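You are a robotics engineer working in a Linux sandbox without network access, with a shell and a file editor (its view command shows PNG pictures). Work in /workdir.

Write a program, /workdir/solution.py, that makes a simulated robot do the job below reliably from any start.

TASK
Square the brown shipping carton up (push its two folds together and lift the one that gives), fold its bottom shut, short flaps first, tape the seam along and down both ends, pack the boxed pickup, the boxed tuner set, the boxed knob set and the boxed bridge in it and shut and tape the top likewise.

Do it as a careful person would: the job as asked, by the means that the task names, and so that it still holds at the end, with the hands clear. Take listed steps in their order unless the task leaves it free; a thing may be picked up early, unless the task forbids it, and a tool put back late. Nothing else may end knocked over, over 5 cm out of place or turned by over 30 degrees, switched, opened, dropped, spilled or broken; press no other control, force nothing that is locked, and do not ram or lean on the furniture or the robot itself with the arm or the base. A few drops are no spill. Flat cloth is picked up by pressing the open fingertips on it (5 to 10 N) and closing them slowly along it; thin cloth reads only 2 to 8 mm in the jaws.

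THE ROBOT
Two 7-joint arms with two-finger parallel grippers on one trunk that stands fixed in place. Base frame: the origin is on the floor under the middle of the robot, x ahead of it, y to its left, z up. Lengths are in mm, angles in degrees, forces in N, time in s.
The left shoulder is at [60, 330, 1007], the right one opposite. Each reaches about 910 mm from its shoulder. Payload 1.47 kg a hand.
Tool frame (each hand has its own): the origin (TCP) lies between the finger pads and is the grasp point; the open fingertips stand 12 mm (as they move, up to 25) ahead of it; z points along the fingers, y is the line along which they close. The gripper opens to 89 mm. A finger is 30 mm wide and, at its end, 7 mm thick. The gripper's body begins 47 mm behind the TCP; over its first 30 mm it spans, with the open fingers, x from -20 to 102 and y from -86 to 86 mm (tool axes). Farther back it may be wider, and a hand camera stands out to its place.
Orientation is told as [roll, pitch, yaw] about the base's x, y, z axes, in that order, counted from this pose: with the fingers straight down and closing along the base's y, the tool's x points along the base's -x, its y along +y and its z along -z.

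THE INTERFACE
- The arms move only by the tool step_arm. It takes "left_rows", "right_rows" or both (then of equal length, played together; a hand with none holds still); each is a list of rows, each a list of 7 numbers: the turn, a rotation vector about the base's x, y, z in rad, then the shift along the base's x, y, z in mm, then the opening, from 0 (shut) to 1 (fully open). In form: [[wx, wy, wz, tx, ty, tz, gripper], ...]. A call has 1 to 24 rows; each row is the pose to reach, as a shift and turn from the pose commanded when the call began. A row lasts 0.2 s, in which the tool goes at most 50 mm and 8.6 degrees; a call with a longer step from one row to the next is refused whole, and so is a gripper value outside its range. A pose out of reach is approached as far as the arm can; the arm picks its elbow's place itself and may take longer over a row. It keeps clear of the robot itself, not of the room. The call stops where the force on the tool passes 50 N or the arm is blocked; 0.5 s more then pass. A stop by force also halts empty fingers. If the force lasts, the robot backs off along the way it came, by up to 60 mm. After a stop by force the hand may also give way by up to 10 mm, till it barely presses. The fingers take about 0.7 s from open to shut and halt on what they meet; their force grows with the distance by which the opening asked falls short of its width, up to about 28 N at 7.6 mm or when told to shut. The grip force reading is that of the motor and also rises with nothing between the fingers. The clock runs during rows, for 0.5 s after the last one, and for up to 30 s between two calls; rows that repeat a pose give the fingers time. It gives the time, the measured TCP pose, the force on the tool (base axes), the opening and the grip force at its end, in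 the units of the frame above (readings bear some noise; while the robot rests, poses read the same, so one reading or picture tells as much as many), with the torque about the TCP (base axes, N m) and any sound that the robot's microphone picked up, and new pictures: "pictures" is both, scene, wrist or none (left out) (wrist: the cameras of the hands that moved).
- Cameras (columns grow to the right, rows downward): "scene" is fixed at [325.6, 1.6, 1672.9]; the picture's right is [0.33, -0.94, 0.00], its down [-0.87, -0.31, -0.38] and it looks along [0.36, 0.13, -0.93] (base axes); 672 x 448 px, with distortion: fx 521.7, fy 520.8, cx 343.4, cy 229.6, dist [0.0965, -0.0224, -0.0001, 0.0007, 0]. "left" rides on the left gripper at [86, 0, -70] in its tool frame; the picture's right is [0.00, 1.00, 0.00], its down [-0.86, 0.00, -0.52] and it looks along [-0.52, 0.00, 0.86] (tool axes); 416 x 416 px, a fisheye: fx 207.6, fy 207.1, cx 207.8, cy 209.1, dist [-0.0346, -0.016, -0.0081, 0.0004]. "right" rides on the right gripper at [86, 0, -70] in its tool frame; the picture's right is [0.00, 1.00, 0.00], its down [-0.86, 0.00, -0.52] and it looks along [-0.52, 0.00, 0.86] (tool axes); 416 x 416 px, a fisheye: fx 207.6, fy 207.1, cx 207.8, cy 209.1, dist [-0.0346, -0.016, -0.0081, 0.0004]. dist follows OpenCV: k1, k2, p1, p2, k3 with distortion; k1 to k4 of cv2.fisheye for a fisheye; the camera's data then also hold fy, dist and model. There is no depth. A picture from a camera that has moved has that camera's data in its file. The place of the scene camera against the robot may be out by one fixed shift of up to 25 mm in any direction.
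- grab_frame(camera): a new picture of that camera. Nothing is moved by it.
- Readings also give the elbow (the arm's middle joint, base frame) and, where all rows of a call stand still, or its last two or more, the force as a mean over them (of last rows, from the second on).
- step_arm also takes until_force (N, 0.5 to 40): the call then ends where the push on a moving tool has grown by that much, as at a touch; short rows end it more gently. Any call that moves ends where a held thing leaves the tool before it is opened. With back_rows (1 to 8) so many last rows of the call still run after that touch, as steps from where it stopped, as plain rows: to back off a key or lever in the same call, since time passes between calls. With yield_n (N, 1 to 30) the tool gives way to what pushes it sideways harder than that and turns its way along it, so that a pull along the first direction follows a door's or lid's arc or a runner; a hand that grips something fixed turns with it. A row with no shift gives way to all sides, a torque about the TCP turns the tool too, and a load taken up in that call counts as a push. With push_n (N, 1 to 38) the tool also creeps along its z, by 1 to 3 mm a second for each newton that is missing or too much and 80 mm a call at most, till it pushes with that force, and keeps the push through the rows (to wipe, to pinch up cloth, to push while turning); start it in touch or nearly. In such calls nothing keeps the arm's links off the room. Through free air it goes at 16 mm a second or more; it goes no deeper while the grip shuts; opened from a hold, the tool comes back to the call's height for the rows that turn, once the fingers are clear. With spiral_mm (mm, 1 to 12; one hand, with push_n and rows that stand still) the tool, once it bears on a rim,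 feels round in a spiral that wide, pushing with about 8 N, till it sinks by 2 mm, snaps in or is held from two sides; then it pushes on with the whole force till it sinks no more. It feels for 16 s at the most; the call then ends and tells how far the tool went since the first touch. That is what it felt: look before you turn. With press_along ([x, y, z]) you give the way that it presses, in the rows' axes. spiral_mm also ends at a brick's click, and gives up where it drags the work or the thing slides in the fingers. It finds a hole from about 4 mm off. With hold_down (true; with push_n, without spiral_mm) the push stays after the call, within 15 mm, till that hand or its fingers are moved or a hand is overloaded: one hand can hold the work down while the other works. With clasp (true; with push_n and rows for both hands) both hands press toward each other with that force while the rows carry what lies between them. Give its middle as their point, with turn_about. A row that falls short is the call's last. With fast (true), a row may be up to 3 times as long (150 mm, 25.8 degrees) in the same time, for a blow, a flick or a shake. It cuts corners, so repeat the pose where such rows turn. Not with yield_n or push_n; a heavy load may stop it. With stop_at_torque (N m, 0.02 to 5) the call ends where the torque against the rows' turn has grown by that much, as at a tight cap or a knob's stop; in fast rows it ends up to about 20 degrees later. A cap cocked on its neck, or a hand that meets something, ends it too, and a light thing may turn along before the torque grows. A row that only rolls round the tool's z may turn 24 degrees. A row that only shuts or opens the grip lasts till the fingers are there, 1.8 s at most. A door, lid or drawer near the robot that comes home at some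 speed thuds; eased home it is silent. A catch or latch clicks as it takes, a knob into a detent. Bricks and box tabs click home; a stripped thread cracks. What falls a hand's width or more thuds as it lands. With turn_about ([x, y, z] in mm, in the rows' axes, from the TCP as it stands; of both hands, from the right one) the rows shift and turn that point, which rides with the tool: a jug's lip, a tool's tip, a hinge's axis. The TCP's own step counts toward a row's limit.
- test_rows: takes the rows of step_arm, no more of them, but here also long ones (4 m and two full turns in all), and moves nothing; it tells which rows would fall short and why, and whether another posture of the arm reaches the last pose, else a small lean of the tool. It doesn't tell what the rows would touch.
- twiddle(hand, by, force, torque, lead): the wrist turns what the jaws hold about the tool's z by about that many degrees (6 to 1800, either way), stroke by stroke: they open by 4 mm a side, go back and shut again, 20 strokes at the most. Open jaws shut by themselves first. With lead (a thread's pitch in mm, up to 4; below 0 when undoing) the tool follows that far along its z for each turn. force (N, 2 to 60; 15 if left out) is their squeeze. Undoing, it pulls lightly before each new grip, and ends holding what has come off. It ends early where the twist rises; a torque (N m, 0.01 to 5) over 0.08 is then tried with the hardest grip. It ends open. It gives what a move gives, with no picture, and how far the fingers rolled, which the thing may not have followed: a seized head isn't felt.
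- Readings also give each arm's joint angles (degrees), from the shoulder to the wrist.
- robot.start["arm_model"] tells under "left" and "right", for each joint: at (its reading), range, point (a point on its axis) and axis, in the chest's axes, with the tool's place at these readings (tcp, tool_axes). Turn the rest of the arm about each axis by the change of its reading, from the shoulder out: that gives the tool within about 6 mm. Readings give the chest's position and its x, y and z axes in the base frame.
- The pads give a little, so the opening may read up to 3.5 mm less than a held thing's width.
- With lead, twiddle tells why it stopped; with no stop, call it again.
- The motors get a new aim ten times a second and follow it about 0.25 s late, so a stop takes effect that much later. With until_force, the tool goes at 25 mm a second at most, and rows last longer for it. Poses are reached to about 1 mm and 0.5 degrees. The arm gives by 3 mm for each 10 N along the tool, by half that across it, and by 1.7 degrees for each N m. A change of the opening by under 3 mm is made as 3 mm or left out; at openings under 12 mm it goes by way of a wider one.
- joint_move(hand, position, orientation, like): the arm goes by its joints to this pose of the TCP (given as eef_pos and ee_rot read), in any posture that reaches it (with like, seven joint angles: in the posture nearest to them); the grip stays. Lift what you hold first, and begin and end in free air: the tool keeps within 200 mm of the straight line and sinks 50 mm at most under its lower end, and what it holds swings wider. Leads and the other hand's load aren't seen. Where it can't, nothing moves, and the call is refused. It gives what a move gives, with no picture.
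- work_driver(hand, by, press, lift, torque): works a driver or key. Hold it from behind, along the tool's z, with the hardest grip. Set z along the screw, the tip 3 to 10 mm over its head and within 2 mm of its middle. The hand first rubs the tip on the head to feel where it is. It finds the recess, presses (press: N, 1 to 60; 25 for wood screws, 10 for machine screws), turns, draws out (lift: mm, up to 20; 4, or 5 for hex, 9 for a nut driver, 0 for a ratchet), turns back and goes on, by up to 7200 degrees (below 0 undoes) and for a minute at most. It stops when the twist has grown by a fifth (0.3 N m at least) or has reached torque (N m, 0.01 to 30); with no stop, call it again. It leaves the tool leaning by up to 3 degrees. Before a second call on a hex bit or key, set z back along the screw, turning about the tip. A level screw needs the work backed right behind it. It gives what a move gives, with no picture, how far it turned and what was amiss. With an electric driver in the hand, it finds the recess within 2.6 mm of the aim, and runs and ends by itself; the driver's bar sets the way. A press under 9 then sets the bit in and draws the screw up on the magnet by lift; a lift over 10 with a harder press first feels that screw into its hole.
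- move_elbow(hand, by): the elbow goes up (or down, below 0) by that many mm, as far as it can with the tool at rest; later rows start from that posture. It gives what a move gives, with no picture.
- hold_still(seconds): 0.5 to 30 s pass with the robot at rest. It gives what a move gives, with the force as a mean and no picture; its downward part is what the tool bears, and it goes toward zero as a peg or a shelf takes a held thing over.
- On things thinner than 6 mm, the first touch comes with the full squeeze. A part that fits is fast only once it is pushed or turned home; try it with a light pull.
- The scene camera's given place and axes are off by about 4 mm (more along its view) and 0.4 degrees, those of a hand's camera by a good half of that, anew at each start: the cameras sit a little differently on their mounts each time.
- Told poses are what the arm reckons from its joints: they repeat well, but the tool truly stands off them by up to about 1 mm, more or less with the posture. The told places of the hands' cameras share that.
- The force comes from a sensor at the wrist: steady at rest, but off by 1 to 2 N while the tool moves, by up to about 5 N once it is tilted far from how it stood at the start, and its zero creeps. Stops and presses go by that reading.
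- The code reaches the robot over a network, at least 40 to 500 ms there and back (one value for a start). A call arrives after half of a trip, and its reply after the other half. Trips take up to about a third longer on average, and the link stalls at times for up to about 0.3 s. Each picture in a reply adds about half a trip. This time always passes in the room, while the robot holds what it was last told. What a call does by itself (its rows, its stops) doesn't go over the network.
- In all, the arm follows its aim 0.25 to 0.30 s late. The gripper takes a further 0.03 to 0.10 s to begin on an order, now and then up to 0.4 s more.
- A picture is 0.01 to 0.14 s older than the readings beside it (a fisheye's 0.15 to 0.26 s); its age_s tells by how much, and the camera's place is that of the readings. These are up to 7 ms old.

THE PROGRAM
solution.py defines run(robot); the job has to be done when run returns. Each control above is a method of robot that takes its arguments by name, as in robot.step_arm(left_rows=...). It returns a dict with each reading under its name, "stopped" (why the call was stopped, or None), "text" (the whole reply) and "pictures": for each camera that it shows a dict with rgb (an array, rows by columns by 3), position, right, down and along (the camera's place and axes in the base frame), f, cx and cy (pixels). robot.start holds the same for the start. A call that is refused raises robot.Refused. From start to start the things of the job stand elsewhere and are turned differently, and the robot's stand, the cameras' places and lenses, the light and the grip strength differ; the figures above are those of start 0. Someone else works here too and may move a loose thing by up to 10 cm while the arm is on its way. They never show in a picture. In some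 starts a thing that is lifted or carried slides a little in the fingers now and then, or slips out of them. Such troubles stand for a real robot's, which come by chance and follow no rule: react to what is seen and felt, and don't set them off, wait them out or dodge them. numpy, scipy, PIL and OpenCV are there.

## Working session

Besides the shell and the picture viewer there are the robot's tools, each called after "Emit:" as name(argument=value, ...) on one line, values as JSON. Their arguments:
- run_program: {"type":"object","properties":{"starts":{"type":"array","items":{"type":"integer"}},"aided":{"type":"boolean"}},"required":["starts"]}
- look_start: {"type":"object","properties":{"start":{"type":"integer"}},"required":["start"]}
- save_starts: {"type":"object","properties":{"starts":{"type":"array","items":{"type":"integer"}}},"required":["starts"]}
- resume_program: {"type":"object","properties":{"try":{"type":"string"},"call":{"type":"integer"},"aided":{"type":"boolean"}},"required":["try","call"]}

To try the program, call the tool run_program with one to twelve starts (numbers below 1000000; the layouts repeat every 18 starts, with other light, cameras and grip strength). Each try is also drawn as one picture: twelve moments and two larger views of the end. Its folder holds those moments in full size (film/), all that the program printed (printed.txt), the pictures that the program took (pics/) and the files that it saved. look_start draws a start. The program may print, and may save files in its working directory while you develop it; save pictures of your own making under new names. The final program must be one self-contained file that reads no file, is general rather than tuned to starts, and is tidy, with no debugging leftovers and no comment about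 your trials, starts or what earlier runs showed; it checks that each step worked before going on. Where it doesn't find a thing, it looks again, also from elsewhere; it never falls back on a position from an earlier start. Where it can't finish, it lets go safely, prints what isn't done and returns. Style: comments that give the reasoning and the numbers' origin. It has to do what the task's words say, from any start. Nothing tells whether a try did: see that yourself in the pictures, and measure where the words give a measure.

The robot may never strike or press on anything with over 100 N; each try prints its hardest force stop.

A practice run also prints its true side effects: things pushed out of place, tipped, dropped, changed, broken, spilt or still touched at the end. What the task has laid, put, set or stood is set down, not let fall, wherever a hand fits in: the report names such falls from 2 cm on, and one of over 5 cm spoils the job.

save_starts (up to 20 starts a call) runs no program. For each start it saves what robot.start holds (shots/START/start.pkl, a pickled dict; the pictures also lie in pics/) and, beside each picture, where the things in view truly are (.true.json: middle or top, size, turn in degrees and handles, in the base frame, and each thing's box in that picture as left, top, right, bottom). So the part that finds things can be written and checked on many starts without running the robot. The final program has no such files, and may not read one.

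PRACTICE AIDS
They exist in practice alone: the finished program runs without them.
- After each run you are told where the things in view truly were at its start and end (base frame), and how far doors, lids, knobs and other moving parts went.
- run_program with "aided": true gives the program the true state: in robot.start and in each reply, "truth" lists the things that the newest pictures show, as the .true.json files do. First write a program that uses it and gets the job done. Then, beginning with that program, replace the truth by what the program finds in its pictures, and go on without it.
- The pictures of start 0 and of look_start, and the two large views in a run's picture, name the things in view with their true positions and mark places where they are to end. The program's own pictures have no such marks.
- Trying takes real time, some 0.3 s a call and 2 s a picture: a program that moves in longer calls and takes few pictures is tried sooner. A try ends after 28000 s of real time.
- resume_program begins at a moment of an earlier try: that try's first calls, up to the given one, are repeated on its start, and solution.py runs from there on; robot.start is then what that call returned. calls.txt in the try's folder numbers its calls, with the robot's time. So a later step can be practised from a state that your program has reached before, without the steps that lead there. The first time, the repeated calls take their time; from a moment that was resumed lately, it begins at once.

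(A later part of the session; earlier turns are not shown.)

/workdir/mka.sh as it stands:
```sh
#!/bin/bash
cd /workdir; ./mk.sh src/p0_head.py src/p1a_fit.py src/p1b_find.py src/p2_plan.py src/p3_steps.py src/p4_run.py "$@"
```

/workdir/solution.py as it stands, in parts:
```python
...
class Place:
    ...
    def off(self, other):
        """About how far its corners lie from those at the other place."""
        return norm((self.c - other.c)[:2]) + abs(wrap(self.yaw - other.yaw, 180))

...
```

Emit:
run_program(starts=[216,220,224,226,228,230], aided=true)

```text
start 216: the program ran to its end; ended at 402 s after 212 calls; force stops 1, the hardest at 51 N; side effects: none; picture: runs/102_start216/film.png
truly, at the start (base frame, mm): brown shipping carton middle [615.0, 120.0, 742.0], turned -90.0 degrees; boxed pickup middle [758.0, 323.0, 758.0], turned 79.0 degrees; brown shipping carton inside top [570.0, 120.0, 818.0], turned -90.0 degrees; boxed tuner set middle [822.0, 186.0, 757.0], turned -99.0 degrees; boxed knob set middle [638.0, 279.0, 755.0], turned 81.0 degrees; boxed bridge middle [824.0, -74.0, 754.0], turned 12.0 degrees; brown shipping carton back bottom flap middle [526.0, -30.0, 751.0], turned to 0.0 degrees (shut 90.0, open 0.0); brown shipping carton left bottom flap middle [530.0, 150.0, 748.0], turned to 0.0 degrees (shut 90.0, open 0.0); brown shipping carton front bottom flap middle [526.0, 120.0, 742.0], turned to 0.0 degrees (shut 90.0, open 0.0); brown shipping carton back wall middle [615.0, -30.0, 751.0], turned to 178.0 degrees (shut 90.0, open 0.0); brown shipping carton left wall middle [615.0, 150.0, 748.0], turned to 2.0 degrees (shut 90.0, open 0.0); red tape gun middle [613.0, -232.0, 769.0], turned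 0.0 degrees; brown shipping carton back top flap middle [704.0, -30.0, 751.0], turned to 0.0 degrees (shut 90.0, open 0.0)
truly, at the end (base frame, mm): brown shipping carton middle [621.0, 130.0, 792.0], turned -6.0 degrees; boxed pickup middle [758.0, 323.0, 758.0], turned 79.0 degrees; boxed tuner set middle [822.0, 186.0, 757.0], turned -99.0 degrees; boxed knob set middle [638.0, 279.0, 755.0], turned 81.0 degrees; boxed bridge middle [824.0, -74.0, 754.0], turned 12.0 degrees; brown shipping carton front top flap middle [621.0, 129.0, 881.0], turned to 1.4 degrees (shut 90.0, open 0.0); brown shipping carton back top flap middle [611.0, -22.0, 881.0], turned to 1.5 degrees (shut 90.0, open 0.0); brown shipping carton left top flap middle [510.0, 64.0, 877.0], turned to 0.1 degrees (shut 90.0, open 0.0); brown shipping carton back wall middle [611.0, -23.0, 792.0], turned to 92.1 degrees (shut 90.0, open 0.0); brown shipping carton right top flap middle [722.0, 42.0, 877.0], turned to 1.0 degrees (shut 90.0, open 0.0); brown shipping carton left wall middle [510.0, 64.0, 792.0], turned to 87.9 degrees (shut 90.0, open 0.0); brown shipping carton left bottom flap middle [548.0, 62.0, 746.0], turned to 89.9 degrees (shut 90.0, open 0.0); brown shipping carton back bottom flap middle [615.0, 15.0, 742.0], turned to 90.2 degrees (shut 90.0, open 0.0); brown shipping carton right wall middle [722.0, 42.0, 792.0], turned to 87.9 degrees (shut 90.0, open 0.0); brown shipping carton right bottom flap middle [684.0, 45.0, 746.0], turned to 89.9 degrees (shut 90.0, open 0.0); red tape gun middle [611.0, -234.0, 769.0], turned 1.0 degrees
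truly, parts that move: brown shipping carton back bottom flap turns from 90 (shut) to 0 (open) degrees: 0 at the start, -0.1 to 90.3 on the way, 90.2 at the end; brown shipping carton left bottom flap turns from 90 (shut) to 0 (open) degrees: 0 at the start, 0 to 124.4 on the way, 89.9 at the end; brown shipping carton front bottom flap turns from 90 (shut) to 0 (open) degrees: 0 at the start, 0 to 90.3 on the way, 90.2 at the end; brown shipping carton back wall turns from 90 (shut) to 0 (open) degrees: 178 at the start, 45 to 178 on the way, 92.1 at the end; brown shipping carton left wall turns from 90 (shut) to 0 (open) degrees: 2 at the start, 2 to 135 on the way, 87.9 at the end; brown shipping carton back top flap turns from 90 (shut) to 0 (open) degrees: 0 at the start, -0.9 to 1.8 on the way, 1.5 at the end; brown shipping carton left top flap turns from 90 (shut) to 0 (open) degrees: 0 at the start, 0 to 0.1 on the way, 0.1 at the end; brown shipping carton front top flap turns from 90 (shut) to 0 (open) degrees: 0 at the start, -1.1 to 4.6 on the way, 1.4 at the end
[295] Trying to lay the carton on an end: stopped in row 4 (left hand): the force on the tool passed its limit at 51 N (the readings are from after the stop); the commanded pose is now the measured one.

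start 220: the program ran to its end; ended at 456 s after 244 calls; force stops 0; side effects: none; picture: runs/102_start220/film.png
truly, at the start (base frame, mm): brown shipping carton middle [569.0, 23.0, 742.0], turned 98.0 degrees; boxed pickup middle [758.0, 165.0, 758.0], turned -164.0 degrees; brown shipping carton inside top [613.0, 30.0, 818.0], turned 98.0 degrees; boxed tuner set middle [781.0, -78.0, 757.0], turned -122.0 degrees; boxed knob set middle [564.0, -168.0, 755.0], turned 90.0 degrees; boxed bridge middle [670.0, -233.0, 754.0], turned -12.0 degrees; brown shipping carton back top flap middle [460.0, 159.0, 751.0], turned to 0.0 degrees (shut 90.0, open 0.0); brown shipping carton back wall middle [548.0, 172.0, 751.0], turned to 178.0 degrees (shut 90.0, open 0.0); brown shipping carton left top flap middle [489.0, -19.0, 748.0], turned to 0.0 degrees (shut 90.0, open 0.0); brown shipping carton front top flap middle [481.0, 11.0, 742.0], turned to 0.0 degrees (shut 90.0, open 0.0); brown shipping carton back bottom flap middle [636.0, 184.0, 751.0], turned to 0.0 degrees (shut 90.0, open 0.0); red tape gun middle [585.0, -388.0, 769.0], turned -4.0 degrees; brown shipping carton left wall middle [573.0, -6.0, 748.0], turned to 2.0 degrees (shut 90.0, open 0.0); brown shipping carton front bottom flap middle [657.0, 36.0, 742.0], turned to 0.0 degrees (shut 90.0, open 0.0); brown shipping carton left bottom flap middle [657.0, 6.0, 748.0], turned to 0.0 degrees (shut 90.0, open 0.0); wound copper coil middle [655.0, 350.0, 746.0], turned -90.0 degrees
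truly, at the end (base frame, mm): brown shipping carton middle [493.0, -37.0, 792.0], turned 174.0 degrees; boxed pickup middle [758.0, 165.0, 758.0], turned -164.0 degrees; boxed tuner set middle [781.0, -78.0, 757.0], turned -122.0 degrees; boxed knob set middle [564.0, -168.0, 755.0], turned 90.0 degrees; boxed bridge middle [670.0, -233.0, 754.0], turned -12.0 degrees; brown shipping carton back top flap middle [509.0, 115.0, 881.0], turned to 0.8 degrees (shut 90.0, open 0.0); brown shipping carton front top flap middle [493.0, -37.0, 881.0], turned to 0.2 degrees (shut 90.0, open 0.0); brown shipping carton right top flap middle [395.0, 51.0, 877.0], turned to 0.4 degrees (shut 90.0, open 0.0); brown shipping carton left top flap middle [606.0, 28.0, 877.0], turned to 1.2 degrees (shut 90.0, open 0.0); brown shipping carton back wall middle [509.0, 116.0, 792.0], turned to 90.7 degrees (shut 90.0, open 0.0); brown shipping carton right wall middle [395.0, 51.0, 792.0], turned to 89.3 degrees (shut 90.0, open 0.0); brown shipping carton left wall middle [607.0, 28.0, 792.0], turned to 89.3 degrees (shut 90.0, open 0.0); brown shipping carton back bottom flap middle [504.0, 78.0, 742.0], turned to 90.1 degrees (shut 90.0, open 0.0); brown shipping carton front bottom flap middle [497.0, 1.0, 742.0], turned to 90.1 degrees (shut 90.0, open 0.0); brown shipping carton right bottom flap middle [433.0, 47.0, 746.0], turned to 89.8 degrees (shut 90.0, open 0.0); brown shipping carton left bottom flap middle [569.0, 32.0, 746.0], turned to 89.8 degrees (shut 90.0, open 0.0)
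truly, parts that move: brown shipping carton back top flap turns from 90 (shut) to 0 (open) degrees: 0 at the start, 0 to 5.6 on the way, 0.8 at the end; brown shipping carton back wall turns from 90 (shut) to 0 (open) degrees: 178 at the start, 45 to 178 on the way, 90.7 at the end; brown shipping carton left top flap turns from 90 (shut) to 0 (open) degrees: 0 at the start, 0 to 1.3 on the way, 1.2 at the end; brown shipping carton front top flap turns from 90 (shut) to 0 (open) degrees: 0 at the start, -0.6 to 2.2 on the way, 0.2 at the end; brown shipping carton back bottom flap turns from 90 (shut) to 0 (open) degrees: 0 at the start, -0.5 to 90.3 on the way, 90.1 at the end; brown shipping carton left wall turns from 90 (shut) to 0 (open) degrees: 2 at the start, 2 to 135 on the way, 89.3 at the end; brown shipping carton front bottom flap turns from 90 (shut) to 0 (open) degrees: 0 at the start, -0.5 to 90.3 on the way, 90.1 at the end; brown shipping carton left bottom flap turns from 90 (shut) to 0 (open) degrees: 0 at the start, 0 to 120.1 on the way, 89.8 at the end
[200] Trying to tape the bottom: the gun has slid in the jaws.

start 224: the program ran to its end; ended at 301 s after 172 calls; force stops 0; side effects: none; picture: runs/102_start224/film.png
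truly, at the start (base frame, mm): boxed pickup middle [607.0, 270.0, 758.0], turned 168.0 degrees; brown shipping carton inside top [520.0, 70.0, 818.0], turned -90.0 degrees; boxed tuner set middle [745.0, 176.0, 757.0], turned 96.0 degrees; boxed knob set middle [805.0, 0.0, 755.0], turned -123.0 degrees; boxed bridge middle [798.0, -123.0, 754.0], turned 63.0 degrees; brown shipping carton back wall middle [565.0, -80.0, 751.0], turned to 178.0 degrees (shut 90.0, open 0.0); brown shipping carton back bottom flap middle [476.0, -80.0, 751.0], turned to 0.0 degrees (shut 90.0, open 0.0); brown shipping carton back top flap middle [654.0, -80.0, 751.0], turned to 0.0 degrees (shut 90.0, open 0.0); red tape gun middle [563.0, -282.0, 769.0], turned 0.0 degrees; brown shipping carton front bottom flap middle [476.0, 70.0, 742.0], turned to 0.0 degrees (shut 90.0, open 0.0); brown shipping carton left wall middle [565.0, 100.0, 748.0], turned to 2.0 degrees (shut 90.0, open 0.0); brown shipping carton left bottom flap middle [480.0, 100.0, 748.0], turned to 0.0 degrees (shut 90.0, open 0.0); brown shipping carton front top flap middle [654.0, 70.0, 742.0], turned to 0.0 degrees (shut 90.0, open 0.0); brown shipping carton left top flap middle [650.0, 100.0, 748.0], turned to 0.0 degrees (shut 90.0, open 0.0); wound copper coil middle [655.0, 450.0, 746.0], turned -90.0 degrees; flat ceramic magnet middle [705.0, 450.0, 743.0], turned -90.0 degrees
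truly, at the end (base frame, mm): brown shipping carton middle [591.0, 106.0, 792.0], turned -8.0 degrees; boxed pickup middle [607.0, 270.0, 758.0], turned 168.0 degrees; brown shipping carton inside top [580.0, 30.0, 748.0], turned -8.0 degrees; boxed tuner set middle [745.0, 176.0, 757.0], turned 96.0 degrees; boxed knob set middle [805.0, 0.0, 755.0], turned -123.0 degrees; boxed bridge middle [798.0, -123.0, 754.0], turned 63.0 degrees; brown shipping carton front top flap middle [591.0, 106.0, 881.0], turned to 0.2 degrees (shut 90.0, open 0.0); brown shipping carton back top flap middle [575.0, -46.0, 881.0], turned to 1.1 degrees (shut 90.0, open 0.0); brown shipping carton left top flap middle [477.0, 44.0, 877.0], turned to 0.3 degrees (shut 90.0, open 0.0); brown shipping carton back wall middle [575.0, -47.0, 792.0], turned to 92.1 degrees (shut 90.0, open 0.0); brown shipping carton left wall middle [477.0, 44.0, 792.0], turned to 87.9 degrees (shut 90.0, open 0.0); brown shipping carton right top flap middle [688.0, 15.0, 877.0], turned to 1.3 degrees (shut 90.0, open 0.0); brown shipping carton left bottom flap middle [515.0, 40.0, 746.0], turned to 89.9 degrees (shut 90.0, open 0.0); brown shipping carton front bottom flap middle [585.0, 68.0, 742.0], turned to 90.2 degrees (shut 90.0, open 0.0); brown shipping carton back bottom flap middle [580.0, -9.0, 742.0], turned to 90.2 degrees (shut 90.0, open 0.0); brown shipping carton right wall middle [689.0, 14.0, 792.0], turned to 87.9 degrees (shut 90.0, open 0.0)
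truly, parts that move: brown shipping carton back wall turns from 90 (shut) to 0 (open) degrees: 178 at the start, 45 to 178 on the way, 92.1 at the end; brown shipping carton back bottom flap turns from 90 (shut) to 0 (open) degrees: 0 at the start, -0.9 to 90.3 on the way, 90.2 at the end; brown shipping carton back top flap turns from 90 (shut) to 0 (open) degrees: 0 at the start, -1.1 to 1.3 on the way, 1.1 at the end; brown shipping carton front bottom flap turns from 90 (shut) to 0 (open) degrees: 0 at the start, -1.3 to 90.3 on the way, 90.2 at the end; brown shipping carton left wall turns from 90 (shut) to 0 (open) degrees: 2 at the start, 2 to 135 on the way, 87.9 at the end; brown shipping carton left bottom flap turns from 90 (shut) to 0 (open) degrees: 0 at the start, 0 to 125.7 on the way, 89.9 at the end; brown shipping carton front top flap turns from 90 (shut) to 0 (open) degrees: 0 at the start, 0 to 2.7 on the way, 0.2 at the end; brown shipping carton left top flap turns from 90 (shut) to 0 (open) degrees: 0 at the start, 0 to 0.3 on the way, 0.3 at the end

start 226: the program ran to its end; ended at 313 s after 175 calls; force stops 0; side effects: none; picture: runs/102_start226/film.png
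truly, at the start (base frame, mm): brown shipping carton middle [486.0, -2.0, 742.0], turned -81.0 degrees; boxed pickup middle [724.0, 174.0, 758.0], turned 34.0 degrees; brown shipping carton inside top [442.0, -9.0, 818.0], turned -81.0 degrees; boxed tuner set middle [726.0, 24.0, 757.0], turned 28.0 degrees; boxed knob set middle [686.0, -97.0, 755.0], turned -83.0 degrees; boxed bridge middle [721.0, -213.0, 754.0], turned -50.0 degrees; brown shipping carton back bottom flap middle [421.0, -164.0, 751.0], turned to 0.0 degrees (shut 90.0, open 0.0); brown shipping carton left wall middle [481.0, 27.0, 748.0], turned to 2.0 degrees (shut 90.0, open 0.0); brown shipping carton left bottom flap middle [397.0, 14.0, 748.0], turned to 0.0 degrees (shut 90.0, open 0.0); brown shipping carton back wall middle [509.0, -151.0, 751.0], turned to 178.0 degrees (shut 90.0, open 0.0); brown shipping carton left top flap middle [565.0, 40.0, 748.0], turned to 0.0 degrees (shut 90.0, open 0.0); brown shipping carton front bottom flap middle [398.0, -16.0, 742.0], turned to 0.0 degrees (shut 90.0, open 0.0); wound copper coil middle [605.0, 350.0, 746.0], turned -90.0 degrees; brown shipping carton front top flap middle [573.0, 11.0, 742.0], turned to 0.0 degrees (shut 90.0, open 0.0); red tape gun middle [565.0, -370.0, 769.0], turned 6.0 degrees; brown shipping carton back top flap middle [597.0, -137.0, 751.0], turned to 0.0 degrees (shut 90.0, open 0.0)
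truly, at the end (base frame, mm): brown shipping carton middle [553.0, 119.0, 792.0], turned -6.0 degrees; boxed pickup middle [724.0, 174.0, 758.0], turned 34.0 degrees; brown shipping carton inside top [545.0, 43.0, 748.0], turned -6.0 degrees; boxed tuner set middle [726.0, 24.0, 757.0], turned 28.0 degrees; boxed knob set middle [686.0, -97.0, 755.0], turned -83.0 degrees; boxed bridge middle [721.0, -213.0, 754.0], turned -50.0 degrees; brown shipping carton front top flap middle [553.0, 118.0, 881.0], turned to 1.4 degrees (shut 90.0, open 0.0); brown shipping carton back top flap middle [542.0, -33.0, 881.0], turned to 1.4 degrees (shut 90.0, open 0.0); brown shipping carton left top flap middle [441.0, 53.0, 877.0], turned to 0.2 degrees (shut 90.0, open 0.0); brown shipping carton back wall middle [542.0, -34.0, 792.0], turned to 91.9 degrees (shut 90.0, open 0.0); brown shipping carton right top flap middle [653.0, 32.0, 877.0], turned to 1.0 degrees (shut 90.0, open 0.0); brown shipping carton left wall middle [441.0, 53.0, 792.0], turned to 88.1 degrees (shut 90.0, open 0.0); brown shipping carton left bottom flap middle [479.0, 51.0, 746.0], turned to 89.9 degrees (shut 90.0, open 0.0); brown shipping carton front bottom flap middle [549.0, 81.0, 742.0], turned to 90.2 degrees (shut 90.0, open 0.0); brown shipping carton back bottom flap middle [546.0, 4.0, 742.0], turned to 90.2 degrees (shut 90.0, open 0.0); brown shipping carton right wall middle [653.0, 31.0, 792.0], turned to 88.1 degrees (shut 90.0, open 0.0)
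truly, parts that move: brown shipping carton back bottom flap turns from 90 (shut) to 0 (open) degrees: 0 at the start, -0.8 to 90.3 on the way, 90.2 at the end; brown shipping carton left wall turns from 90 (shut) to 0 (open) degrees: 2 at the start, 2 to 135 on the way, 88.1 at the end; brown shipping carton left bottom flap turns from 90 (shut) to 0 (open) degrees: 0 at the start, 0 to 122.7 on the way, 89.9 at the end; brown shipping carton back wall turns from 90 (shut) to 0 (open) degrees: 178 at the start, 45 to 178 on the way, 91.9 at the end; brown shipping carton left top flap turns from 90 (shut) to 0 (open) degrees: 0 at the start, 0 to 0.2 on the way, 0.2 at the end; brown shipping carton front bottom flap turns from 90 (shut) to 0 (open) degrees: 0 at the start, -1 to 90.3 on the way, 90.2 at the end; brown shipping carton front top flap turns from 90 (shut) to 0 (open) degrees: 0 at the start, 0 to 2.8 on the way, 1.4 at the end; brown shipping carton back top flap turns from 90 (shut) to 0 (open) degrees: 0 at the start, -1 to 1.5 on the way, 1.4 at the end

start 228: the program ran to its end; ended at 445 s after 209 calls; force stops 0; side effects: none; picture: runs/102_start228/film.png
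truly, at the start (base frame, mm): brown shipping carton middle [514.0, 2.0, 742.0], turned -91.0 degrees; boxed pickup middle [461.0, 179.0, 758.0], turned -64.0 degrees; brown shipping carton inside top [469.0, 3.0, 818.0], turned -91.0 degrees; boxed tuner set middle [742.0, 54.0, 757.0], turned -7.0 degrees; boxed knob set middle [764.0, 165.0, 755.0], turned -137.0 degrees; boxed bridge middle [778.0, -106.0, 754.0], turned 68.0 degrees; wound copper coil middle [605.0, 350.0, 746.0], turned -90.0 degrees; brown shipping carton back bottom flap middle [422.0, -146.0, 751.0], turned to 0.0 degrees (shut 90.0, open 0.0); brown shipping carton back wall middle [511.0, -148.0, 751.0], turned to 178.0 degrees (shut 90.0, open 0.0); flat ceramic magnet middle [655.0, 350.0, 743.0], turned -90.0 degrees; brown shipping carton left bottom flap middle [429.0, 34.0, 748.0], turned to 0.0 degrees (shut 90.0, open 0.0); brown shipping carton left wall middle [514.0, 32.0, 748.0], turned to 2.0 degrees (shut 90.0, open 0.0); brown shipping carton back top flap middle [600.0, -149.0, 751.0], turned to 0.0 degrees (shut 90.0, open 0.0); brown shipping carton front bottom flap middle [425.0, 4.0, 742.0], turned to 0.0 degrees (shut 90.0, open 0.0); brown shipping carton left top flap middle [599.0, 31.0, 748.0], turned to 0.0 degrees (shut 90.0, open 0.0); brass baseplate middle [620.0, 480.0, 749.0], turned -90.0 degrees
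truly, at the end (base frame, mm): brown shipping carton middle [505.0, 56.0, 792.0], turned -12.0 degrees; boxed pickup middle [461.0, 179.0, 758.0], turned -64.0 degrees; brown shipping carton inside top [489.0, -19.0, 748.0], turned -12.0 degrees; boxed tuner set middle [742.0, 54.0, 757.0], turned -7.0 degrees; boxed knob set middle [764.0, 165.0, 755.0], turned -137.0 degrees; boxed bridge middle [778.0, -106.0, 754.0], turned 68.0 degrees; brown shipping carton back top flap middle [476.0, -94.0, 881.0], turned to 1.1 degrees (shut 90.0, open 0.0); brown shipping carton front top flap middle [505.0, 55.0, 881.0], turned to 1.3 degrees (shut 90.0, open 0.0); brown shipping carton right top flap middle [594.0, -43.0, 877.0], turned to 1.3 degrees (shut 90.0, open 0.0); brown shipping carton left top flap middle [387.0, 3.0, 877.0], turned to 0.3 degrees (shut 90.0, open 0.0); brown shipping carton back wall middle [476.0, -95.0, 792.0], turned to 91.8 degrees (shut 90.0, open 0.0); brown shipping carton right wall middle [595.0, -43.0, 792.0], turned to 88.2 degrees (shut 90.0, open 0.0); brown shipping carton left wall middle [386.0, 3.0, 792.0], turned to 88.2 degrees (shut 90.0, open 0.0); brown shipping carton back bottom flap middle [484.0, -58.0, 742.0], turned to 90.2 degrees (shut 90.0, open 0.0); brown shipping carton front bottom flap middle [497.0, 18.0, 742.0], turned to 90.2 degrees (shut 90.0, open 0.0); brown shipping carton right bottom flap middle [558.0, -36.0, 746.0], turned to 89.8 degrees (shut 90.0, open 0.0)
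truly, parts that move: brown shipping carton back bottom flap turns from 90 (shut) to 0 (open) degrees: 0 at the start, -1.2 to 90.3 on the way, 90.2 at the end; brown shipping carton back wall turns from 90 (shut) to 0 (open) degrees: 178 at the start, 45 to 178 on the way, 91.8 at the end; brown shipping carton left bottom flap turns from 90 (shut) to 0 (open) degrees: 0 at the start, 0 to 124.9 on the way, 89.8 at the end; brown shipping carton left wall turns from 90 (shut) to 0 (open) degrees: 2 at the start, 2 to 135 on the way, 88.2 at the end; brown shipping carton back top flap turns from 90 (shut) to 0 (open) degrees: 0 at the start, -0.7 to 1.5 on the way, 1.1 at the end; brown shipping carton front bottom flap turns from 90 (shut) to 0 (open) degrees: 0 at the start, -1.5 to 90.3 on the way, 90.2 at the end; brown shipping carton left top flap turns from 90 (shut) to 0 (open) degrees: 0 at the start, 0 to 0.3 on the way, 0.3 at the end; brown shipping carton front top flap turns from 90 (shut) to 0 (open) degrees: 0 at the start, 0 to 2.8 on the way, 1.3 at the end

start 230: the program ran to its end; ended at 358 s after 180 calls; force stops 0; side effects: none; picture: runs/102_start230/film.png
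truly, at the start (base frame, mm): boxed pickup middle [705.0, 253.0, 758.0], turned -5.0 degrees; brown shipping carton inside top [484.0, 194.0, 818.0], turned -114.0 degrees; boxed tuner set middle [712.0, -35.0, 757.0], turned -177.0 degrees; boxed knob set middle [775.0, 82.0, 755.0], turned -47.0 degrees; boxed bridge middle [749.0, -136.0, 754.0], turned 140.0 degrees; red tape gun middle [489.0, -223.0, 769.0], turned 4.0 degrees; brown shipping carton back top flap middle [546.0, 3.0, 751.0], turned to 0.0 degrees (shut 90.0, open 0.0); brown shipping carton back wall middle [465.0, 39.0, 751.0], turned to 178.0 degrees (shut 90.0, open 0.0); brown shipping carton right bottom flap middle [375.0, 45.0, 744.0], turned to -0.0 degrees (shut 90.0, open 0.0); brown shipping carton back bottom flap middle [384.0, 74.0, 751.0], turned to 0.0 degrees (shut 90.0, open 0.0); brown shipping carton left bottom flap middle [459.0, 238.0, 748.0], turned to 0.0 degrees (shut 90.0, open 0.0); brown shipping carton front bottom flap middle [444.0, 212.0, 742.0], turned to 0.0 degrees (shut 90.0, open 0.0); brown shipping carton front top flap middle [606.0, 141.0, 742.0], turned to 0.0 degrees (shut 90.0, open 0.0); brown shipping carton left wall middle [537.0, 204.0, 748.0], turned to 2.0 degrees (shut 90.0, open 0.0); brown shipping carton left top flap middle [615.0, 170.0, 748.0], turned to 0.0 degrees (shut 90.0, open 0.0)
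truly, at the end (base frame, mm): brown shipping carton middle [523.0, 170.0, 792.0], turned -5.0 degrees; boxed pickup middle [708.0, 263.0, 758.0], turned -17.0 degrees; brown shipping carton inside top [516.0, 93.0, 748.0], turned -5.0 degrees; boxed tuner set middle [712.0, -35.0, 757.0], turned -177.0 degrees; boxed knob set middle [775.0, 82.0, 755.0], turned -47.0 degrees; boxed bridge middle [749.0, -136.0, 754.0], turned 140.0 degrees; brown shipping carton front top flap middle [523.0, 169.0, 881.0], turned to 1.4 degrees (shut 90.0, open 0.0); brown shipping carton back top flap middle [512.0, 17.0, 881.0], turned to 1.4 degrees (shut 90.0, open 0.0); brown shipping carton left top flap middle [411.0, 103.0, 877.0], turned to 0.1 degrees (shut 90.0, open 0.0); brown shipping carton back wall middle [512.0, 16.0, 792.0], turned to 91.4 degrees (shut 90.0, open 0.0); brown shipping carton right top flap middle [623.0, 83.0, 877.0], turned to 0.9 degrees (shut 90.0, open 0.0); brown shipping carton left wall middle [411.0, 103.0, 792.0], turned to 88.6 degrees (shut 90.0, open 0.0); brown shipping carton left bottom flap middle [449.0, 100.0, 746.0], turned to 89.9 degrees (shut 90.0, open 0.0); brown shipping carton front bottom flap middle [519.0, 132.0, 742.0], turned to 90.2 degrees (shut 90.0, open 0.0); brown shipping carton back bottom flap middle [515.0, 54.0, 742.0], turned to 90.2 degrees (shut 90.0, open 0.0); brown shipping carton right wall middle [624.0, 83.0, 792.0], turned to 88.6 degrees (shut 90.0, open 0.0)
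truly, parts that move: brown shipping carton back top flap turns from 90 (shut) to 0 (open) degrees: 0 at the start, -0.6 to 2.1 on the way, 1.4 at the end; brown shipping carton back wall turns from 90 (shut) to 0 (open) degrees: 178 at the start, 45 to 178 on the way, 91.4 at the end; brown shipping carton right bottom flap turns from 90 (shut) to 0 (open) degrees: -0 at the start, -0 to 122.4 on the way, 90 at the end; brown shipping carton back bottom flap turns from 90 (shut) to 0 (open) degrees: 0 at the start, -0.3 to 90.3 on the way, 90.2 at the end; brown shipping carton left bottom flap turns from 90 (shut) to 0 (open) degrees: 0 at the start, 0 to 124.2 on the way, 89.9 at the end; brown shipping carton front bottom flap turns from 90 (shut) to 0 (open) degrees: 0 at the start, -0.2 to 90.3 on the way, 90.2 at the end; brown shipping carton front top flap turns from 90 (shut) to 0 (open) degrees: 0 at the start, 0 to 3.4 on the way, 1.4 at the end; brown shipping carton left wall turns from 90 (shut) to 0 (open) degrees: 2 at the start, 2 to 135 on the way, 88.6 at the end
```

```bash
cd /workdir && ./mka.sh && cp solution.py tmp/final_v8.py && rm -rf tmp/src_v8 && cp -r src tmp/src_v8 && grep -n "dev only\|open(\|truth" solution.py; python3 -m py_compile solution.py && echo ok
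```

```text
built
ok
```

Emit:
run_program(starts=[581,582,583,584,585,586,587,588,589,590,591,592])

```text
start 581: the program ran to its end; ended at 708 s after 407 calls; force stops 0; side effects: none; picture: runs/103_start581/film.png
truly, at the start (base frame, mm): brown shipping carton middle [573.0, -69.0, 742.0], turned -86.0 degrees; boxed pickup middle [675.0, 104.0, 758.0], turned 0.0 degrees; brown shipping carton inside top [528.0, -73.0, 818.0], turned -86.0 degrees; boxed tuner set middle [840.0, -34.0, 757.0], turned -145.0 degrees; boxed knob set middle [818.0, -161.0, 755.0], turned -90.0 degrees; boxed bridge middle [804.0, -281.0, 754.0], turned -61.0 degrees; brown shipping carton back wall middle [584.0, -219.0, 751.0], turned to 178.0 degrees (shut 90.0, open 0.0); brown shipping carton back bottom flap middle [495.0, -225.0, 751.0], turned to 0.0 degrees (shut 90.0, open 0.0); brown shipping carton back top flap middle [672.0, -212.0, 751.0], turned to 0.0 degrees (shut 90.0, open 0.0); wound copper coil middle [705.0, 300.0, 746.0], turned -90.0 degrees; red tape gun middle [659.0, -426.0, 769.0], turned -3.0 degrees; brown shipping carton left wall middle [570.0, -39.0, 748.0], turned to 2.0 degrees (shut 90.0, open 0.0); flat ceramic magnet middle [755.0, 300.0, 743.0], turned -90.0 degrees; brown shipping carton left top flap middle [655.0, -33.0, 748.0], turned to 0.0 degrees (shut 90.0, open 0.0); brown shipping carton left bottom flap middle [486.0, -45.0, 748.0], turned to 0.0 degrees (shut 90.0, open 0.0); brown shipping carton front bottom flap middle [484.0, -76.0, 742.0], turned to 0.0 degrees (shut 90.0, open 0.0)
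truly, at the end (base frame, mm): brown shipping carton middle [559.0, 24.0, 792.0], turned -7.0 degrees; brown shipping carton right top flap middle [621.0, -62.0, 839.0], turned to 89.8 degrees (shut 90.0, open 0.0); brown shipping carton back top flap middle [551.0, -91.0, 843.0], turned to 90.0 degrees (shut 90.0, open 0.0); brown shipping carton right wall middle [659.0, -65.0, 792.0], turned to 87.8 degrees (shut 90.0, open 0.0); brown shipping carton left top flap middle [485.0, -43.0, 839.0], turned to 89.8 degrees (shut 90.0, open 0.0); brown shipping carton left wall middle [447.0, -40.0, 792.0], turned to 87.8 degrees (shut 90.0, open 0.0); brown shipping carton front top flap middle [554.0, -14.0, 843.0], turned to 90.1 degrees (shut 90.0, open 0.0); brown shipping carton back wall middle [546.0, -129.0, 792.0], turned to 92.2 degrees (shut 90.0, open 0.0); red tape gun middle [659.0, -426.0, 769.0], turned -1.0 degrees; carton leaflet middle [1042.0, -206.0, 873.0], turned -98.0 degrees
truly, parts that move: brown shipping carton back wall turns from 90 (shut) to 0 (open) degrees: 178 at the start, 45 to 178 on the way, 92.2 at the end; brown shipping carton back bottom flap turns from 90 (shut) to 0 (open) degrees: 0 at the start, -0.4 to 90.3 on the way, 90 at the end; brown shipping carton back top flap turns from 90 (shut) to 0 (open) degrees: 0 at the start, -0.4 to 90 on the way, 90 at the end; brown shipping carton left wall turns from 90 (shut) to 0 (open) degrees: 2 at the start, 2 to 135 on the way, 87.8 at the end; brown shipping carton left top flap turns from 90 (shut) to 0 (open) degrees: 0 at the start, 0 to 107.4 on the way, 89.8 at the end; brown shipping carton left bottom flap turns from 90 (shut) to 0 (open) degrees: 0 at the start, 0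 to 122.9 on the way, 89.7 at the end; brown shipping carton front bottom flap turns from 90 (shut) to 0 (open) degrees: 0 at the start, -0.7 to 90.3 on the way, 90 at the end; brown shipping carton front top flap turns from 90 (shut) to 0 (open) degrees: 0 at the start, 0 to 90.1 on the way, 90.1 at the end

start 582: the program ran to its end; ended at 791 s after 405 calls; force stops 0; side effects: none; picture: runs/103_start582/film.png
truly, at the start (base frame, mm): brown shipping carton middle [539.0, -49.0, 742.0], turned -94.0 degrees; boxed pickup middle [739.0, 90.0, 758.0], turned -115.0 degrees; brown shipping carton inside top [494.0, -46.0, 818.0], turned -94.0 degrees; boxed tuner set middle [725.0, -37.0, 757.0], turned 146.0 degrees; boxed knob set middle [533.0, 135.0, 755.0], turned 20.0 degrees; boxed bridge middle [752.0, -172.0, 754.0], turned 93.0 degrees; wound copper coil middle [605.0, 350.0, 746.0], turned -90.0 degrees; flat ceramic magnet middle [655.0, 350.0, 743.0], turned -90.0 degrees; brown shipping carton back bottom flap middle [439.0, -192.0, 751.0], turned to 0.0 degrees (shut 90.0, open 0.0); brown shipping carton back wall middle [527.0, -199.0, 751.0], turned to 178.0 degrees (shut 90.0, open 0.0); steel pole piece middle [811.0, 302.0, 756.0], turned -90.0 degrees; steel pole piece middle [811.0, 334.0, 756.0], turned -90.0 degrees; brown shipping carton left wall middle [541.0, -19.0, 748.0], turned to 2.0 degrees (shut 90.0, open 0.0); brown shipping carton left top flap middle [626.0, -26.0, 748.0], turned to 0.0 degrees (shut 90.0, open 0.0); steel pole piece middle [811.0, 366.0, 756.0], turned -90.0 degrees; steel pole piece middle [843.0, 302.0, 756.0], turned -90.0 degrees
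truly, at the end (base frame, mm): brown shipping carton middle [501.0, 54.0, 792.0], turned -13.0 degrees; brown shipping carton right top flap middle [554.0, -38.0, 839.0], turned to 90.0 degrees (shut 90.0, open 0.0); brown shipping carton back top flap middle [481.0, -60.0, 843.0], turned to 90.2 degrees (shut 90.0, open 0.0); brown shipping carton left top flap middle [420.0, -5.0, 839.0], turned to 90.0 degrees (shut 90.0, open 0.0); brown shipping carton right wall middle [591.0, -45.0, 792.0], turned to 87.6 degrees (shut 90.0, open 0.0); brown shipping carton left wall middle [383.0, 2.0, 792.0], turned to 87.6 degrees (shut 90.0, open 0.0); brown shipping carton front top flap middle [493.0, 17.0, 843.0], turned to 90.3 degrees (shut 90.0, open 0.0); brown shipping carton back wall middle [473.0, -97.0, 792.0], turned to 92.4 degrees (shut 90.0, open 0.0); red tape gun middle [518.0, -378.0, 769.0], turned 6.0 degrees; carton leaflet middle [935.0, -130.0, 873.0], turned -85.0 degrees
truly, parts that move: brown shipping carton back bottom flap turns from 90 (shut) to 0 (open) degrees: 0 at the start, -1.5 to 90.3 on the way, 90 at the end; brown shipping carton back wall turns from 90 (shut) to 0 (open) degrees: 178 at the start, 45 to 178 on the way, 92.4 at the end; brown shipping carton left wall turns from 90 (shut) to 0 (open) degrees: 2 at the start, 2 to 135 on the way, 87.6 at the end; brown shipping carton left top flap turns from 90 (shut) to 0 (open) degrees: 0 at the start, 0 to 110.3 on the way, 90 at the end; brown shipping carton front bottom flap turns from 90 (shut) to 0 (open) degrees: 0 at the start, -1.8 to 90.3 on the way, 90 at the end; brown shipping carton left bottom flap turns from 90 (shut) to 0 (open) degrees: 0 at the start, 0 to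 123.9 on the way, 89.7 at the end; brown shipping carton back top flap turns from 90 (shut) to 0 (open) degrees: 0 at the start, -0.8 to 90.3 on the way, 90.2 at the end; brown shipping carton front top flap turns from 90 (shut) to 0 (open) degrees: 0 at the start, -0.2 to 90.3 on the way, 90.3 at the end
Trying to pack the knob set: the knob set left the left hand.

start 583: the program ran to its end; ended at 718 s after 422 calls; force stops 0; side effects: none; picture: runs/103_start583/film.png
truly, at the start (base frame, mm): boxed pickup middle [728.0, 149.0, 758.0], turned 144.0 degrees; brown shipping carton inside top [545.0, -64.0, 818.0], turned -119.0 degrees; boxed tuner set middle [787.0, -5.0, 757.0], turned 30.0 degrees; boxed knob set middle [779.0, -137.0, 755.0], turned 73.0 degrees; boxed bridge middle [783.0, -263.0, 754.0], turned 0.0 degrees; brown shipping carton back wall middle [512.0, -217.0, 751.0], turned to 178.0 degrees (shut 90.0, open 0.0); brown shipping carton back bottom flap middle [434.0, -174.0, 751.0], turned to 0.0 degrees (shut 90.0, open 0.0); brown shipping carton back top flap middle [589.0, -260.0, 751.0], turned to 0.0 degrees (shut 90.0, open 0.0); brown shipping carton front bottom flap middle [506.0, -42.0, 742.0], turned to 0.0 degrees (shut 90.0, open 0.0); brown shipping carton left wall middle [599.0, -59.0, 748.0], turned to 2.0 degrees (shut 90.0, open 0.0); brown shipping carton front top flap middle [662.0, -128.0, 742.0], turned to 0.0 degrees (shut 90.0, open 0.0); brown shipping carton left bottom flap middle [524.0, -18.0, 748.0], turned to 0.0 degrees (shut 90.0, open 0.0); red tape gun middle [665.0, -390.0, 769.0], turned 5.0 degrees; brown shipping carton left top flap middle [673.0, -100.0,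 748.0], turned to 0.0 degrees (shut 90.0, open 0.0)
truly, at the end (base frame, mm): brown shipping carton middle [510.0, 116.0, 792.0], turned -6.0 degrees; brown shipping carton right top flap middle [573.0, 31.0, 839.0], turned to 90.0 degrees (shut 90.0, open 0.0); brown shipping carton back top flap middle [504.0, 1.0, 843.0], turned to 90.2 degrees (shut 90.0, open 0.0); brown shipping carton right wall middle [611.0, 28.0, 792.0], turned to 87.6 degrees (shut 90.0, open 0.0); brown shipping carton left top flap middle [437.0, 48.0, 839.0], turned to 90.0 degrees (shut 90.0, open 0.0); brown shipping carton left wall middle [399.0, 51.0, 792.0], turned to 87.6 degrees (shut 90.0, open 0.0); brown shipping carton front top flap middle [506.0, 78.0, 843.0], turned to 90.3 degrees (shut 90.0, open 0.0); brown shipping carton back wall middle [500.0, -37.0, 792.0], turned to 92.4 degrees (shut 90.0, open 0.0); carton leaflet middle [972.0, -55.0, 873.0], turned -90.0 degrees; red tape gun middle [666.0, -389.0, 769.0], turned 5.0 degrees; wound copper coil middle [655.0, 350.0, 746.0], turned -90.0 degrees
truly, parts that move: brown shipping carton back wall turns from 90 (shut) to 0 (open) degrees: 178 at the start, 45 to 178 on the way, 92.4 at the end; brown shipping carton back bottom flap turns from 90 (shut) to 0 (open) degrees: 0 at the start, -1 to 90.3 on the way, 90 at the end; brown shipping carton back top flap turns from 90 (shut) to 0 (open) degrees: 0 at the start, -1.3 to 90.2 on the way, 90.2 at the end; brown shipping carton front bottom flap turns from 90 (shut) to 0 (open) degrees: 0 at the start, -1.5 to 90.3 on the way, 90 at the end; brown shipping carton left wall turns from 90 (shut) to 0 (open) degrees: 2 at the start, 2 to 135 on the way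, 87.6 at the end; brown shipping carton front top flap turns from 90 (shut) to 0 (open) degrees: 0 at the start, -1.2 to 90.3 on the way, 90.3 at the end; brown shipping carton left bottom flap turns from 90 (shut) to 0 (open) degrees: 0 at the start, 0 to 121.2 on the way, 89.7 at the end; brown shipping carton left top flap turns from 90 (shut) to 0 (open) degrees: 0 at the start, 0 to 109 on the way, 90 at the end
Trying to pack the pickup: the pickup left the left hand.

start 584: the program ran to its end; ended at 763 s after 404 calls; force stops 0; side effects: none; picture: runs/103_start584/film.png
truly, at the start (base frame, mm): boxed pickup middle [607.0, 270.0, 758.0], turned 168.0 degrees; brown shipping carton inside top [520.0, 70.0, 818.0], turned -90.0 degrees; boxed tuner set middle [745.0, 176.0, 757.0], turned 96.0 degrees; boxed knob set middle [805.0, 0.0, 755.0], turned -123.0 degrees; boxed bridge middle [798.0, -123.0, 754.0], turned 63.0 degrees; brown shipping carton back bottom flap middle [476.0, -80.0, 751.0], turned to 0.0 degrees (shut 90.0, open 0.0); brown shipping carton back wall middle [565.0, -80.0, 751.0], turned to 178.0 degrees (shut 90.0, open 0.0); red tape gun middle [563.0, -282.0, 769.0], turned 0.0 degrees; brown shipping carton left bottom flap middle [480.0, 100.0, 748.0], turned to 0.0 degrees (shut 90.0, open 0.0); brown shipping carton back top flap middle [654.0, -80.0, 751.0], turned to 0.0 degrees (shut 90.0, open 0.0); brown shipping carton front bottom flap middle [476.0, 70.0, 742.0], turned to 0.0 degrees (shut 90.0, open 0.0); brown shipping carton left wall middle [565.0, 100.0, 748.0], turned to 2.0 degrees (shut 90.0, open 0.0); brown shipping carton left top flap middle [650.0, 100.0, 748.0], turned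 to 0.0 degrees (shut 90.0, open 0.0); brown shipping carton front top flap middle [654.0, 70.0, 742.0], turned to 0.0 degrees (shut 90.0, open 0.0)
truly, at the end (base frame, mm): brown shipping carton middle [507.0, 115.0, 792.0], turned -7.0 degrees; brown shipping carton right top flap middle [569.0, 29.0, 839.0], turned to 89.8 degrees (shut 90.0, open 0.0); brown shipping carton back top flap middle [499.0, 0.0, 843.0], turned to 90.0 degrees (shut 90.0, open 0.0); brown shipping carton right wall middle [607.0, 26.0, 792.0], turned to 87.7 degrees (shut 90.0, open 0.0); brown shipping carton left top flap middle [433.0, 48.0, 839.0], turned to 89.8 degrees (shut 90.0, open 0.0); brown shipping carton left wall middle [395.0, 51.0, 792.0], turned to 87.7 degrees (shut 90.0, open 0.0); brown shipping carton front top flap middle [503.0, 77.0, 843.0], turned to 90.1 degrees (shut 90.0, open 0.0); brown shipping carton back wall middle [495.0, -38.0, 792.0], turned to 92.3 degrees (shut 90.0, open 0.0); red tape gun middle [563.0, -281.0, 769.0], turned 1.0 degrees; carton leaflet middle [954.0, -20.0, 873.0], turned -90.0 degrees
truly, parts that move: brown shipping carton back bottom flap turns from 90 (shut) to 0 (open) degrees: 0 at the start, -0.2 to 90.3 on the way, 90 at the end; brown shipping carton back wall turns from 90 (shut) to 0 (open) degrees: 178 at the start, 45 to 178 on the way, 92.3 at the end; brown shipping carton left bottom flap turns from 90 (shut) to 0 (open) degrees: 0 at the start, 0 to 124.7 on the way, 89.7 at the end; brown shipping carton back top flap turns from 90 (shut) to 0 (open) degrees: 0 at the start, -1.5 to 90 on the way, 90 at the end; brown shipping carton front bottom flap turns from 90 (shut) to 0 (open) degrees: 0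 at the start, 0 to 90.3 on the way, 90 at the end; brown shipping carton left wall turns from 90 (shut) to 0 (open) degrees: 2 at the start, 2 to 135 on the way, 87.7 at the end; brown shipping carton left top flap turns from 90 (shut) to 0 (open) degrees: 0 at the start, 0 to 109.5 on the way, 89.8 at the end; brown shipping carton front top flap turns from 90 (shut) to 0 (open) degrees: 0 at the start, -1.5 to 90.1 on the way, 90.1 at the end
Trying to pack the pickup: the pickup is no longer where it was.

start 585: the program ran to its end; ended at 626 s after 350 calls; force stops 0; side effects: none; picture: runs/103_start585/film.png
truly, at the start (base frame, mm): boxed pickup middle [624.0, 225.0, 758.0], turned -115.0 degrees; brown shipping carton inside top [450.0, 33.0, 818.0], turned -104.0 degrees; boxed tuner set middle [712.0, 43.0, 757.0], turned -86.0 degrees; boxed knob set middle [693.0, -93.0, 755.0], turned 67.0 degrees; boxed bridge middle [708.0, -205.0, 754.0], turned -69.0 degrees; red tape gun middle [505.0, -347.0, 769.0], turned 0.0 degrees; brown shipping carton back top flap middle [544.0, -144.0, 751.0], turned to 0.0 degrees (shut 90.0, open 0.0); brown shipping carton back wall middle [458.0, -123.0, 751.0], turned to 178.0 degrees (shut 90.0, open 0.0); brown shipping carton left bottom flap middle [417.0, 72.0, 748.0], turned to 0.0 degrees (shut 90.0, open 0.0); wound copper coil middle [605.0, 400.0, 746.0], turned -90.0 degrees; brown shipping carton left wall middle [500.0, 52.0, 748.0], turned to 2.0 degrees (shut 90.0, open 0.0); brown shipping carton back bottom flap middle [371.0, -102.0, 751.0], turned to 0.0 degrees (shut 90.0, open 0.0); brown shipping carton front bottom flap middle [407.0, 44.0, 742.0], turned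 to 0.0 degrees (shut 90.0, open 0.0); brown shipping carton front top flap middle [579.0, 2.0, 742.0], turned to 0.0 degrees (shut 90.0, open 0.0); flat ceramic magnet middle [655.0, 400.0, 743.0], turned -90.0 degrees; brown shipping carton left top flap middle [583.0, 32.0, 748.0], turned to 0.0 degrees (shut 90.0, open 0.0)
truly, at the end (base frame, mm): brown shipping carton middle [500.0, 118.0, 792.0], turned -7.0 degrees; brown shipping carton right top flap middle [562.0, 32.0, 839.0], turned to 90.0 degrees (shut 90.0, open 0.0); brown shipping carton back top flap middle [492.0, 2.0, 843.0], turned to 90.2 degrees (shut 90.0, open 0.0); brown shipping carton right wall middle [600.0, 28.0, 792.0], turned to 87.8 degrees (shut 90.0, open 0.0); brown shipping carton left top flap middle [426.0, 50.0, 839.0], turned to 90.0 degrees (shut 90.0, open 0.0); brown shipping carton left wall middle [388.0, 53.0, 792.0], turned to 87.8 degrees (shut 90.0, open 0.0); brown shipping carton front top flap middle [496.0, 80.0, 843.0], turned to 90.3 degrees (shut 90.0, open 0.0); brown shipping carton back wall middle [487.0, -36.0, 792.0], turned to 92.2 degrees (shut 90.0, open 0.0); carton leaflet middle [889.0, -58.0, 873.0], turned -92.0 degrees; red tape gun middle [505.0, -346.0, 769.0], turned 1.0 degrees
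truly, parts that move: brown shipping carton back top flap turns from 90 (shut) to 0 (open) degrees: 0 at the start, -0.8 to 90.3 on the way, 90.2 at the end; brown shipping carton back wall turns from 90 (shut) to 0 (open) degrees: 178 at the start, 45 to 178 on the way, 92.2 at the end; brown shipping carton left bottom flap turns from 90 (shut) to 0 (open) degrees: 0 at the start, 0 to 125.1 on the way, 89.7 at the end; brown shipping carton left wall turns from 90 (shut) to 0 (open) degrees: 2 at the start, 2 to 135 on the way, 87.8 at the end; brown shipping carton back bottom flap turns from 90 (shut) to 0 (open) degrees: 0 at the start, -0.8 to 90.3 on the way, 90 at the end; brown shipping carton front bottom flap turns from 90 (shut) to 0 (open) degrees: 0 at the start, -1.8 to 90.3 on the way, 90 at the end; brown shipping carton front top flap turns from 90 (shut) to 0 (open) degrees: 0 at the start, -0.7 to 90.3 on the way, 90.3 at the end; brown shipping carton left top flap turns from 90 (shut) to 0 (open) degrees: 0 at the start, 0 to 108.9 on the way, 90 at the end
Trying to pack the pickup: the pickup is no longer where it was.

start 586: the program ran to its end; ended at 741 s after 394 calls; force stops 0; side effects: none; picture: runs/103_start586/film.png
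truly, at the start (base frame, mm): brown shipping carton middle [486.0, -2.0, 742.0], turned -81.0 degrees; boxed pickup middle [724.0, 174.0, 758.0], turned 34.0 degrees; brown shipping carton inside top [442.0, -9.0, 818.0], turned -81.0 degrees; boxed tuner set middle [726.0, 24.0, 757.0], turned 28.0 degrees; boxed knob set middle [686.0, -97.0, 755.0], turned -83.0 degrees; boxed bridge middle [721.0, -213.0, 754.0], turned -50.0 degrees; brown shipping carton back bottom flap middle [421.0, -164.0, 751.0], turned to 0.0 degrees (shut 90.0, open 0.0); brown shipping carton back wall middle [509.0, -151.0, 751.0], turned to 178.0 degrees (shut 90.0, open 0.0); brown shipping carton back top flap middle [597.0, -137.0, 751.0], turned to 0.0 degrees (shut 90.0, open 0.0); brown shipping carton front bottom flap middle [398.0, -16.0, 742.0], turned to 0.0 degrees (shut 90.0, open 0.0); brown shipping carton left wall middle [481.0, 27.0, 748.0], turned to 2.0 degrees (shut 90.0, open 0.0); brown shipping carton left bottom flap middle [397.0, 14.0, 748.0], turned to 0.0 degrees (shut 90.0, open 0.0); red tape gun middle [565.0, -370.0, 769.0], turned 6.0 degrees; brown shipping carton left top flap middle [565.0, 40.0, 748.0], turned to 0.0 degrees (shut 90.0, open 0.0); brown shipping carton front top flap middle [573.0, 11.0, 742.0], turned to 0.0 degrees (shut 90.0, open 0.0); wound copper coil middle [605.0, 350.0, 746.0], turned -90.0 degrees
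truly, at the end (base frame, mm): brown shipping carton middle [484.0, 126.0, 792.0], turned -5.0 degrees; brown shipping carton right top flap middle [548.0, 41.0, 839.0], turned to 89.9 degrees (shut 90.0, open 0.0); brown shipping carton back top flap middle [479.0, 10.0, 843.0], turned to 90.1 degrees (shut 90.0, open 0.0); brown shipping carton right wall middle [586.0, 39.0, 792.0], turned to 87.5 degrees (shut 90.0, open 0.0); brown shipping carton left top flap middle [411.0, 57.0, 839.0], turned to 89.9 degrees (shut 90.0, open 0.0); brown shipping carton left wall middle [373.0, 58.0, 792.0], turned to 87.5 degrees (shut 90.0, open 0.0); brown shipping carton front top flap middle [480.0, 88.0, 843.0], turned to 90.2 degrees (shut 90.0, open 0.0); brown shipping carton back wall middle [476.0, -28.0, 792.0], turned to 92.5 degrees (shut 90.0, open 0.0); carton leaflet middle [937.0, -31.0, 873.0], turned -101.0 degrees; red tape gun middle [565.0, -370.0, 769.0], turned 7.0 degrees; wound copper coil middle [605.0, 350.0, 746.0], turned -90.0 degrees; flat ceramic magnet middle [655.0, 350.0, 743.0], turned -90.0 degrees; steel pole piece middle [811.0, 302.0, 756.0], turned -90.0 degrees
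truly, parts that move: brown shipping carton back bottom flap turns from 90 (shut) to 0 (open) degrees: 0 at the start, -0.2 to 90.3 on the way, 90 at the end; brown shipping carton back wall turns from 90 (shut) to 0 (open) degrees: 178 at the start, 45 to 178 on the way, 92.5 at the end; brown shipping carton back top flap turns from 90 (shut) to 0 (open) degrees: 0 at the start, -1.5 to 90.2 on the way, 90.1 at the end; brown shipping carton front bottom flap turns from 90 (shut) to 0 (open) degrees: 0 at the start, 0 to 90.3 on the way, 90 at the end; brown shipping carton left wall turns from 90 (shut) to 0 (open) degrees: 2 at the start, 2 to 135 on the way, 87.5 at the end; brown shipping carton left bottom flap turns from 90 (shut) to 0 (open) degrees: 0 at the start, 0 to 123.6 on the way, 89.7 at the end; brown shipping carton left top flap turns from 90 (shut) to 0 (open) degrees: 0 at the start, 0 to 107.9 on the way, 89.9 at the end; brown shipping carton front top flap turns from 90 (shut) to 0 (open) degrees: 0 at the start, -1.4 to 90.2 on the way, 90.2 at the end
Trying to pack the bridge: the bridge left the right hand.

start 587: the program ran to its end; ended at 737 s after 430 calls; force stops 0; side effects: none; picture: runs/103_start587/film.png
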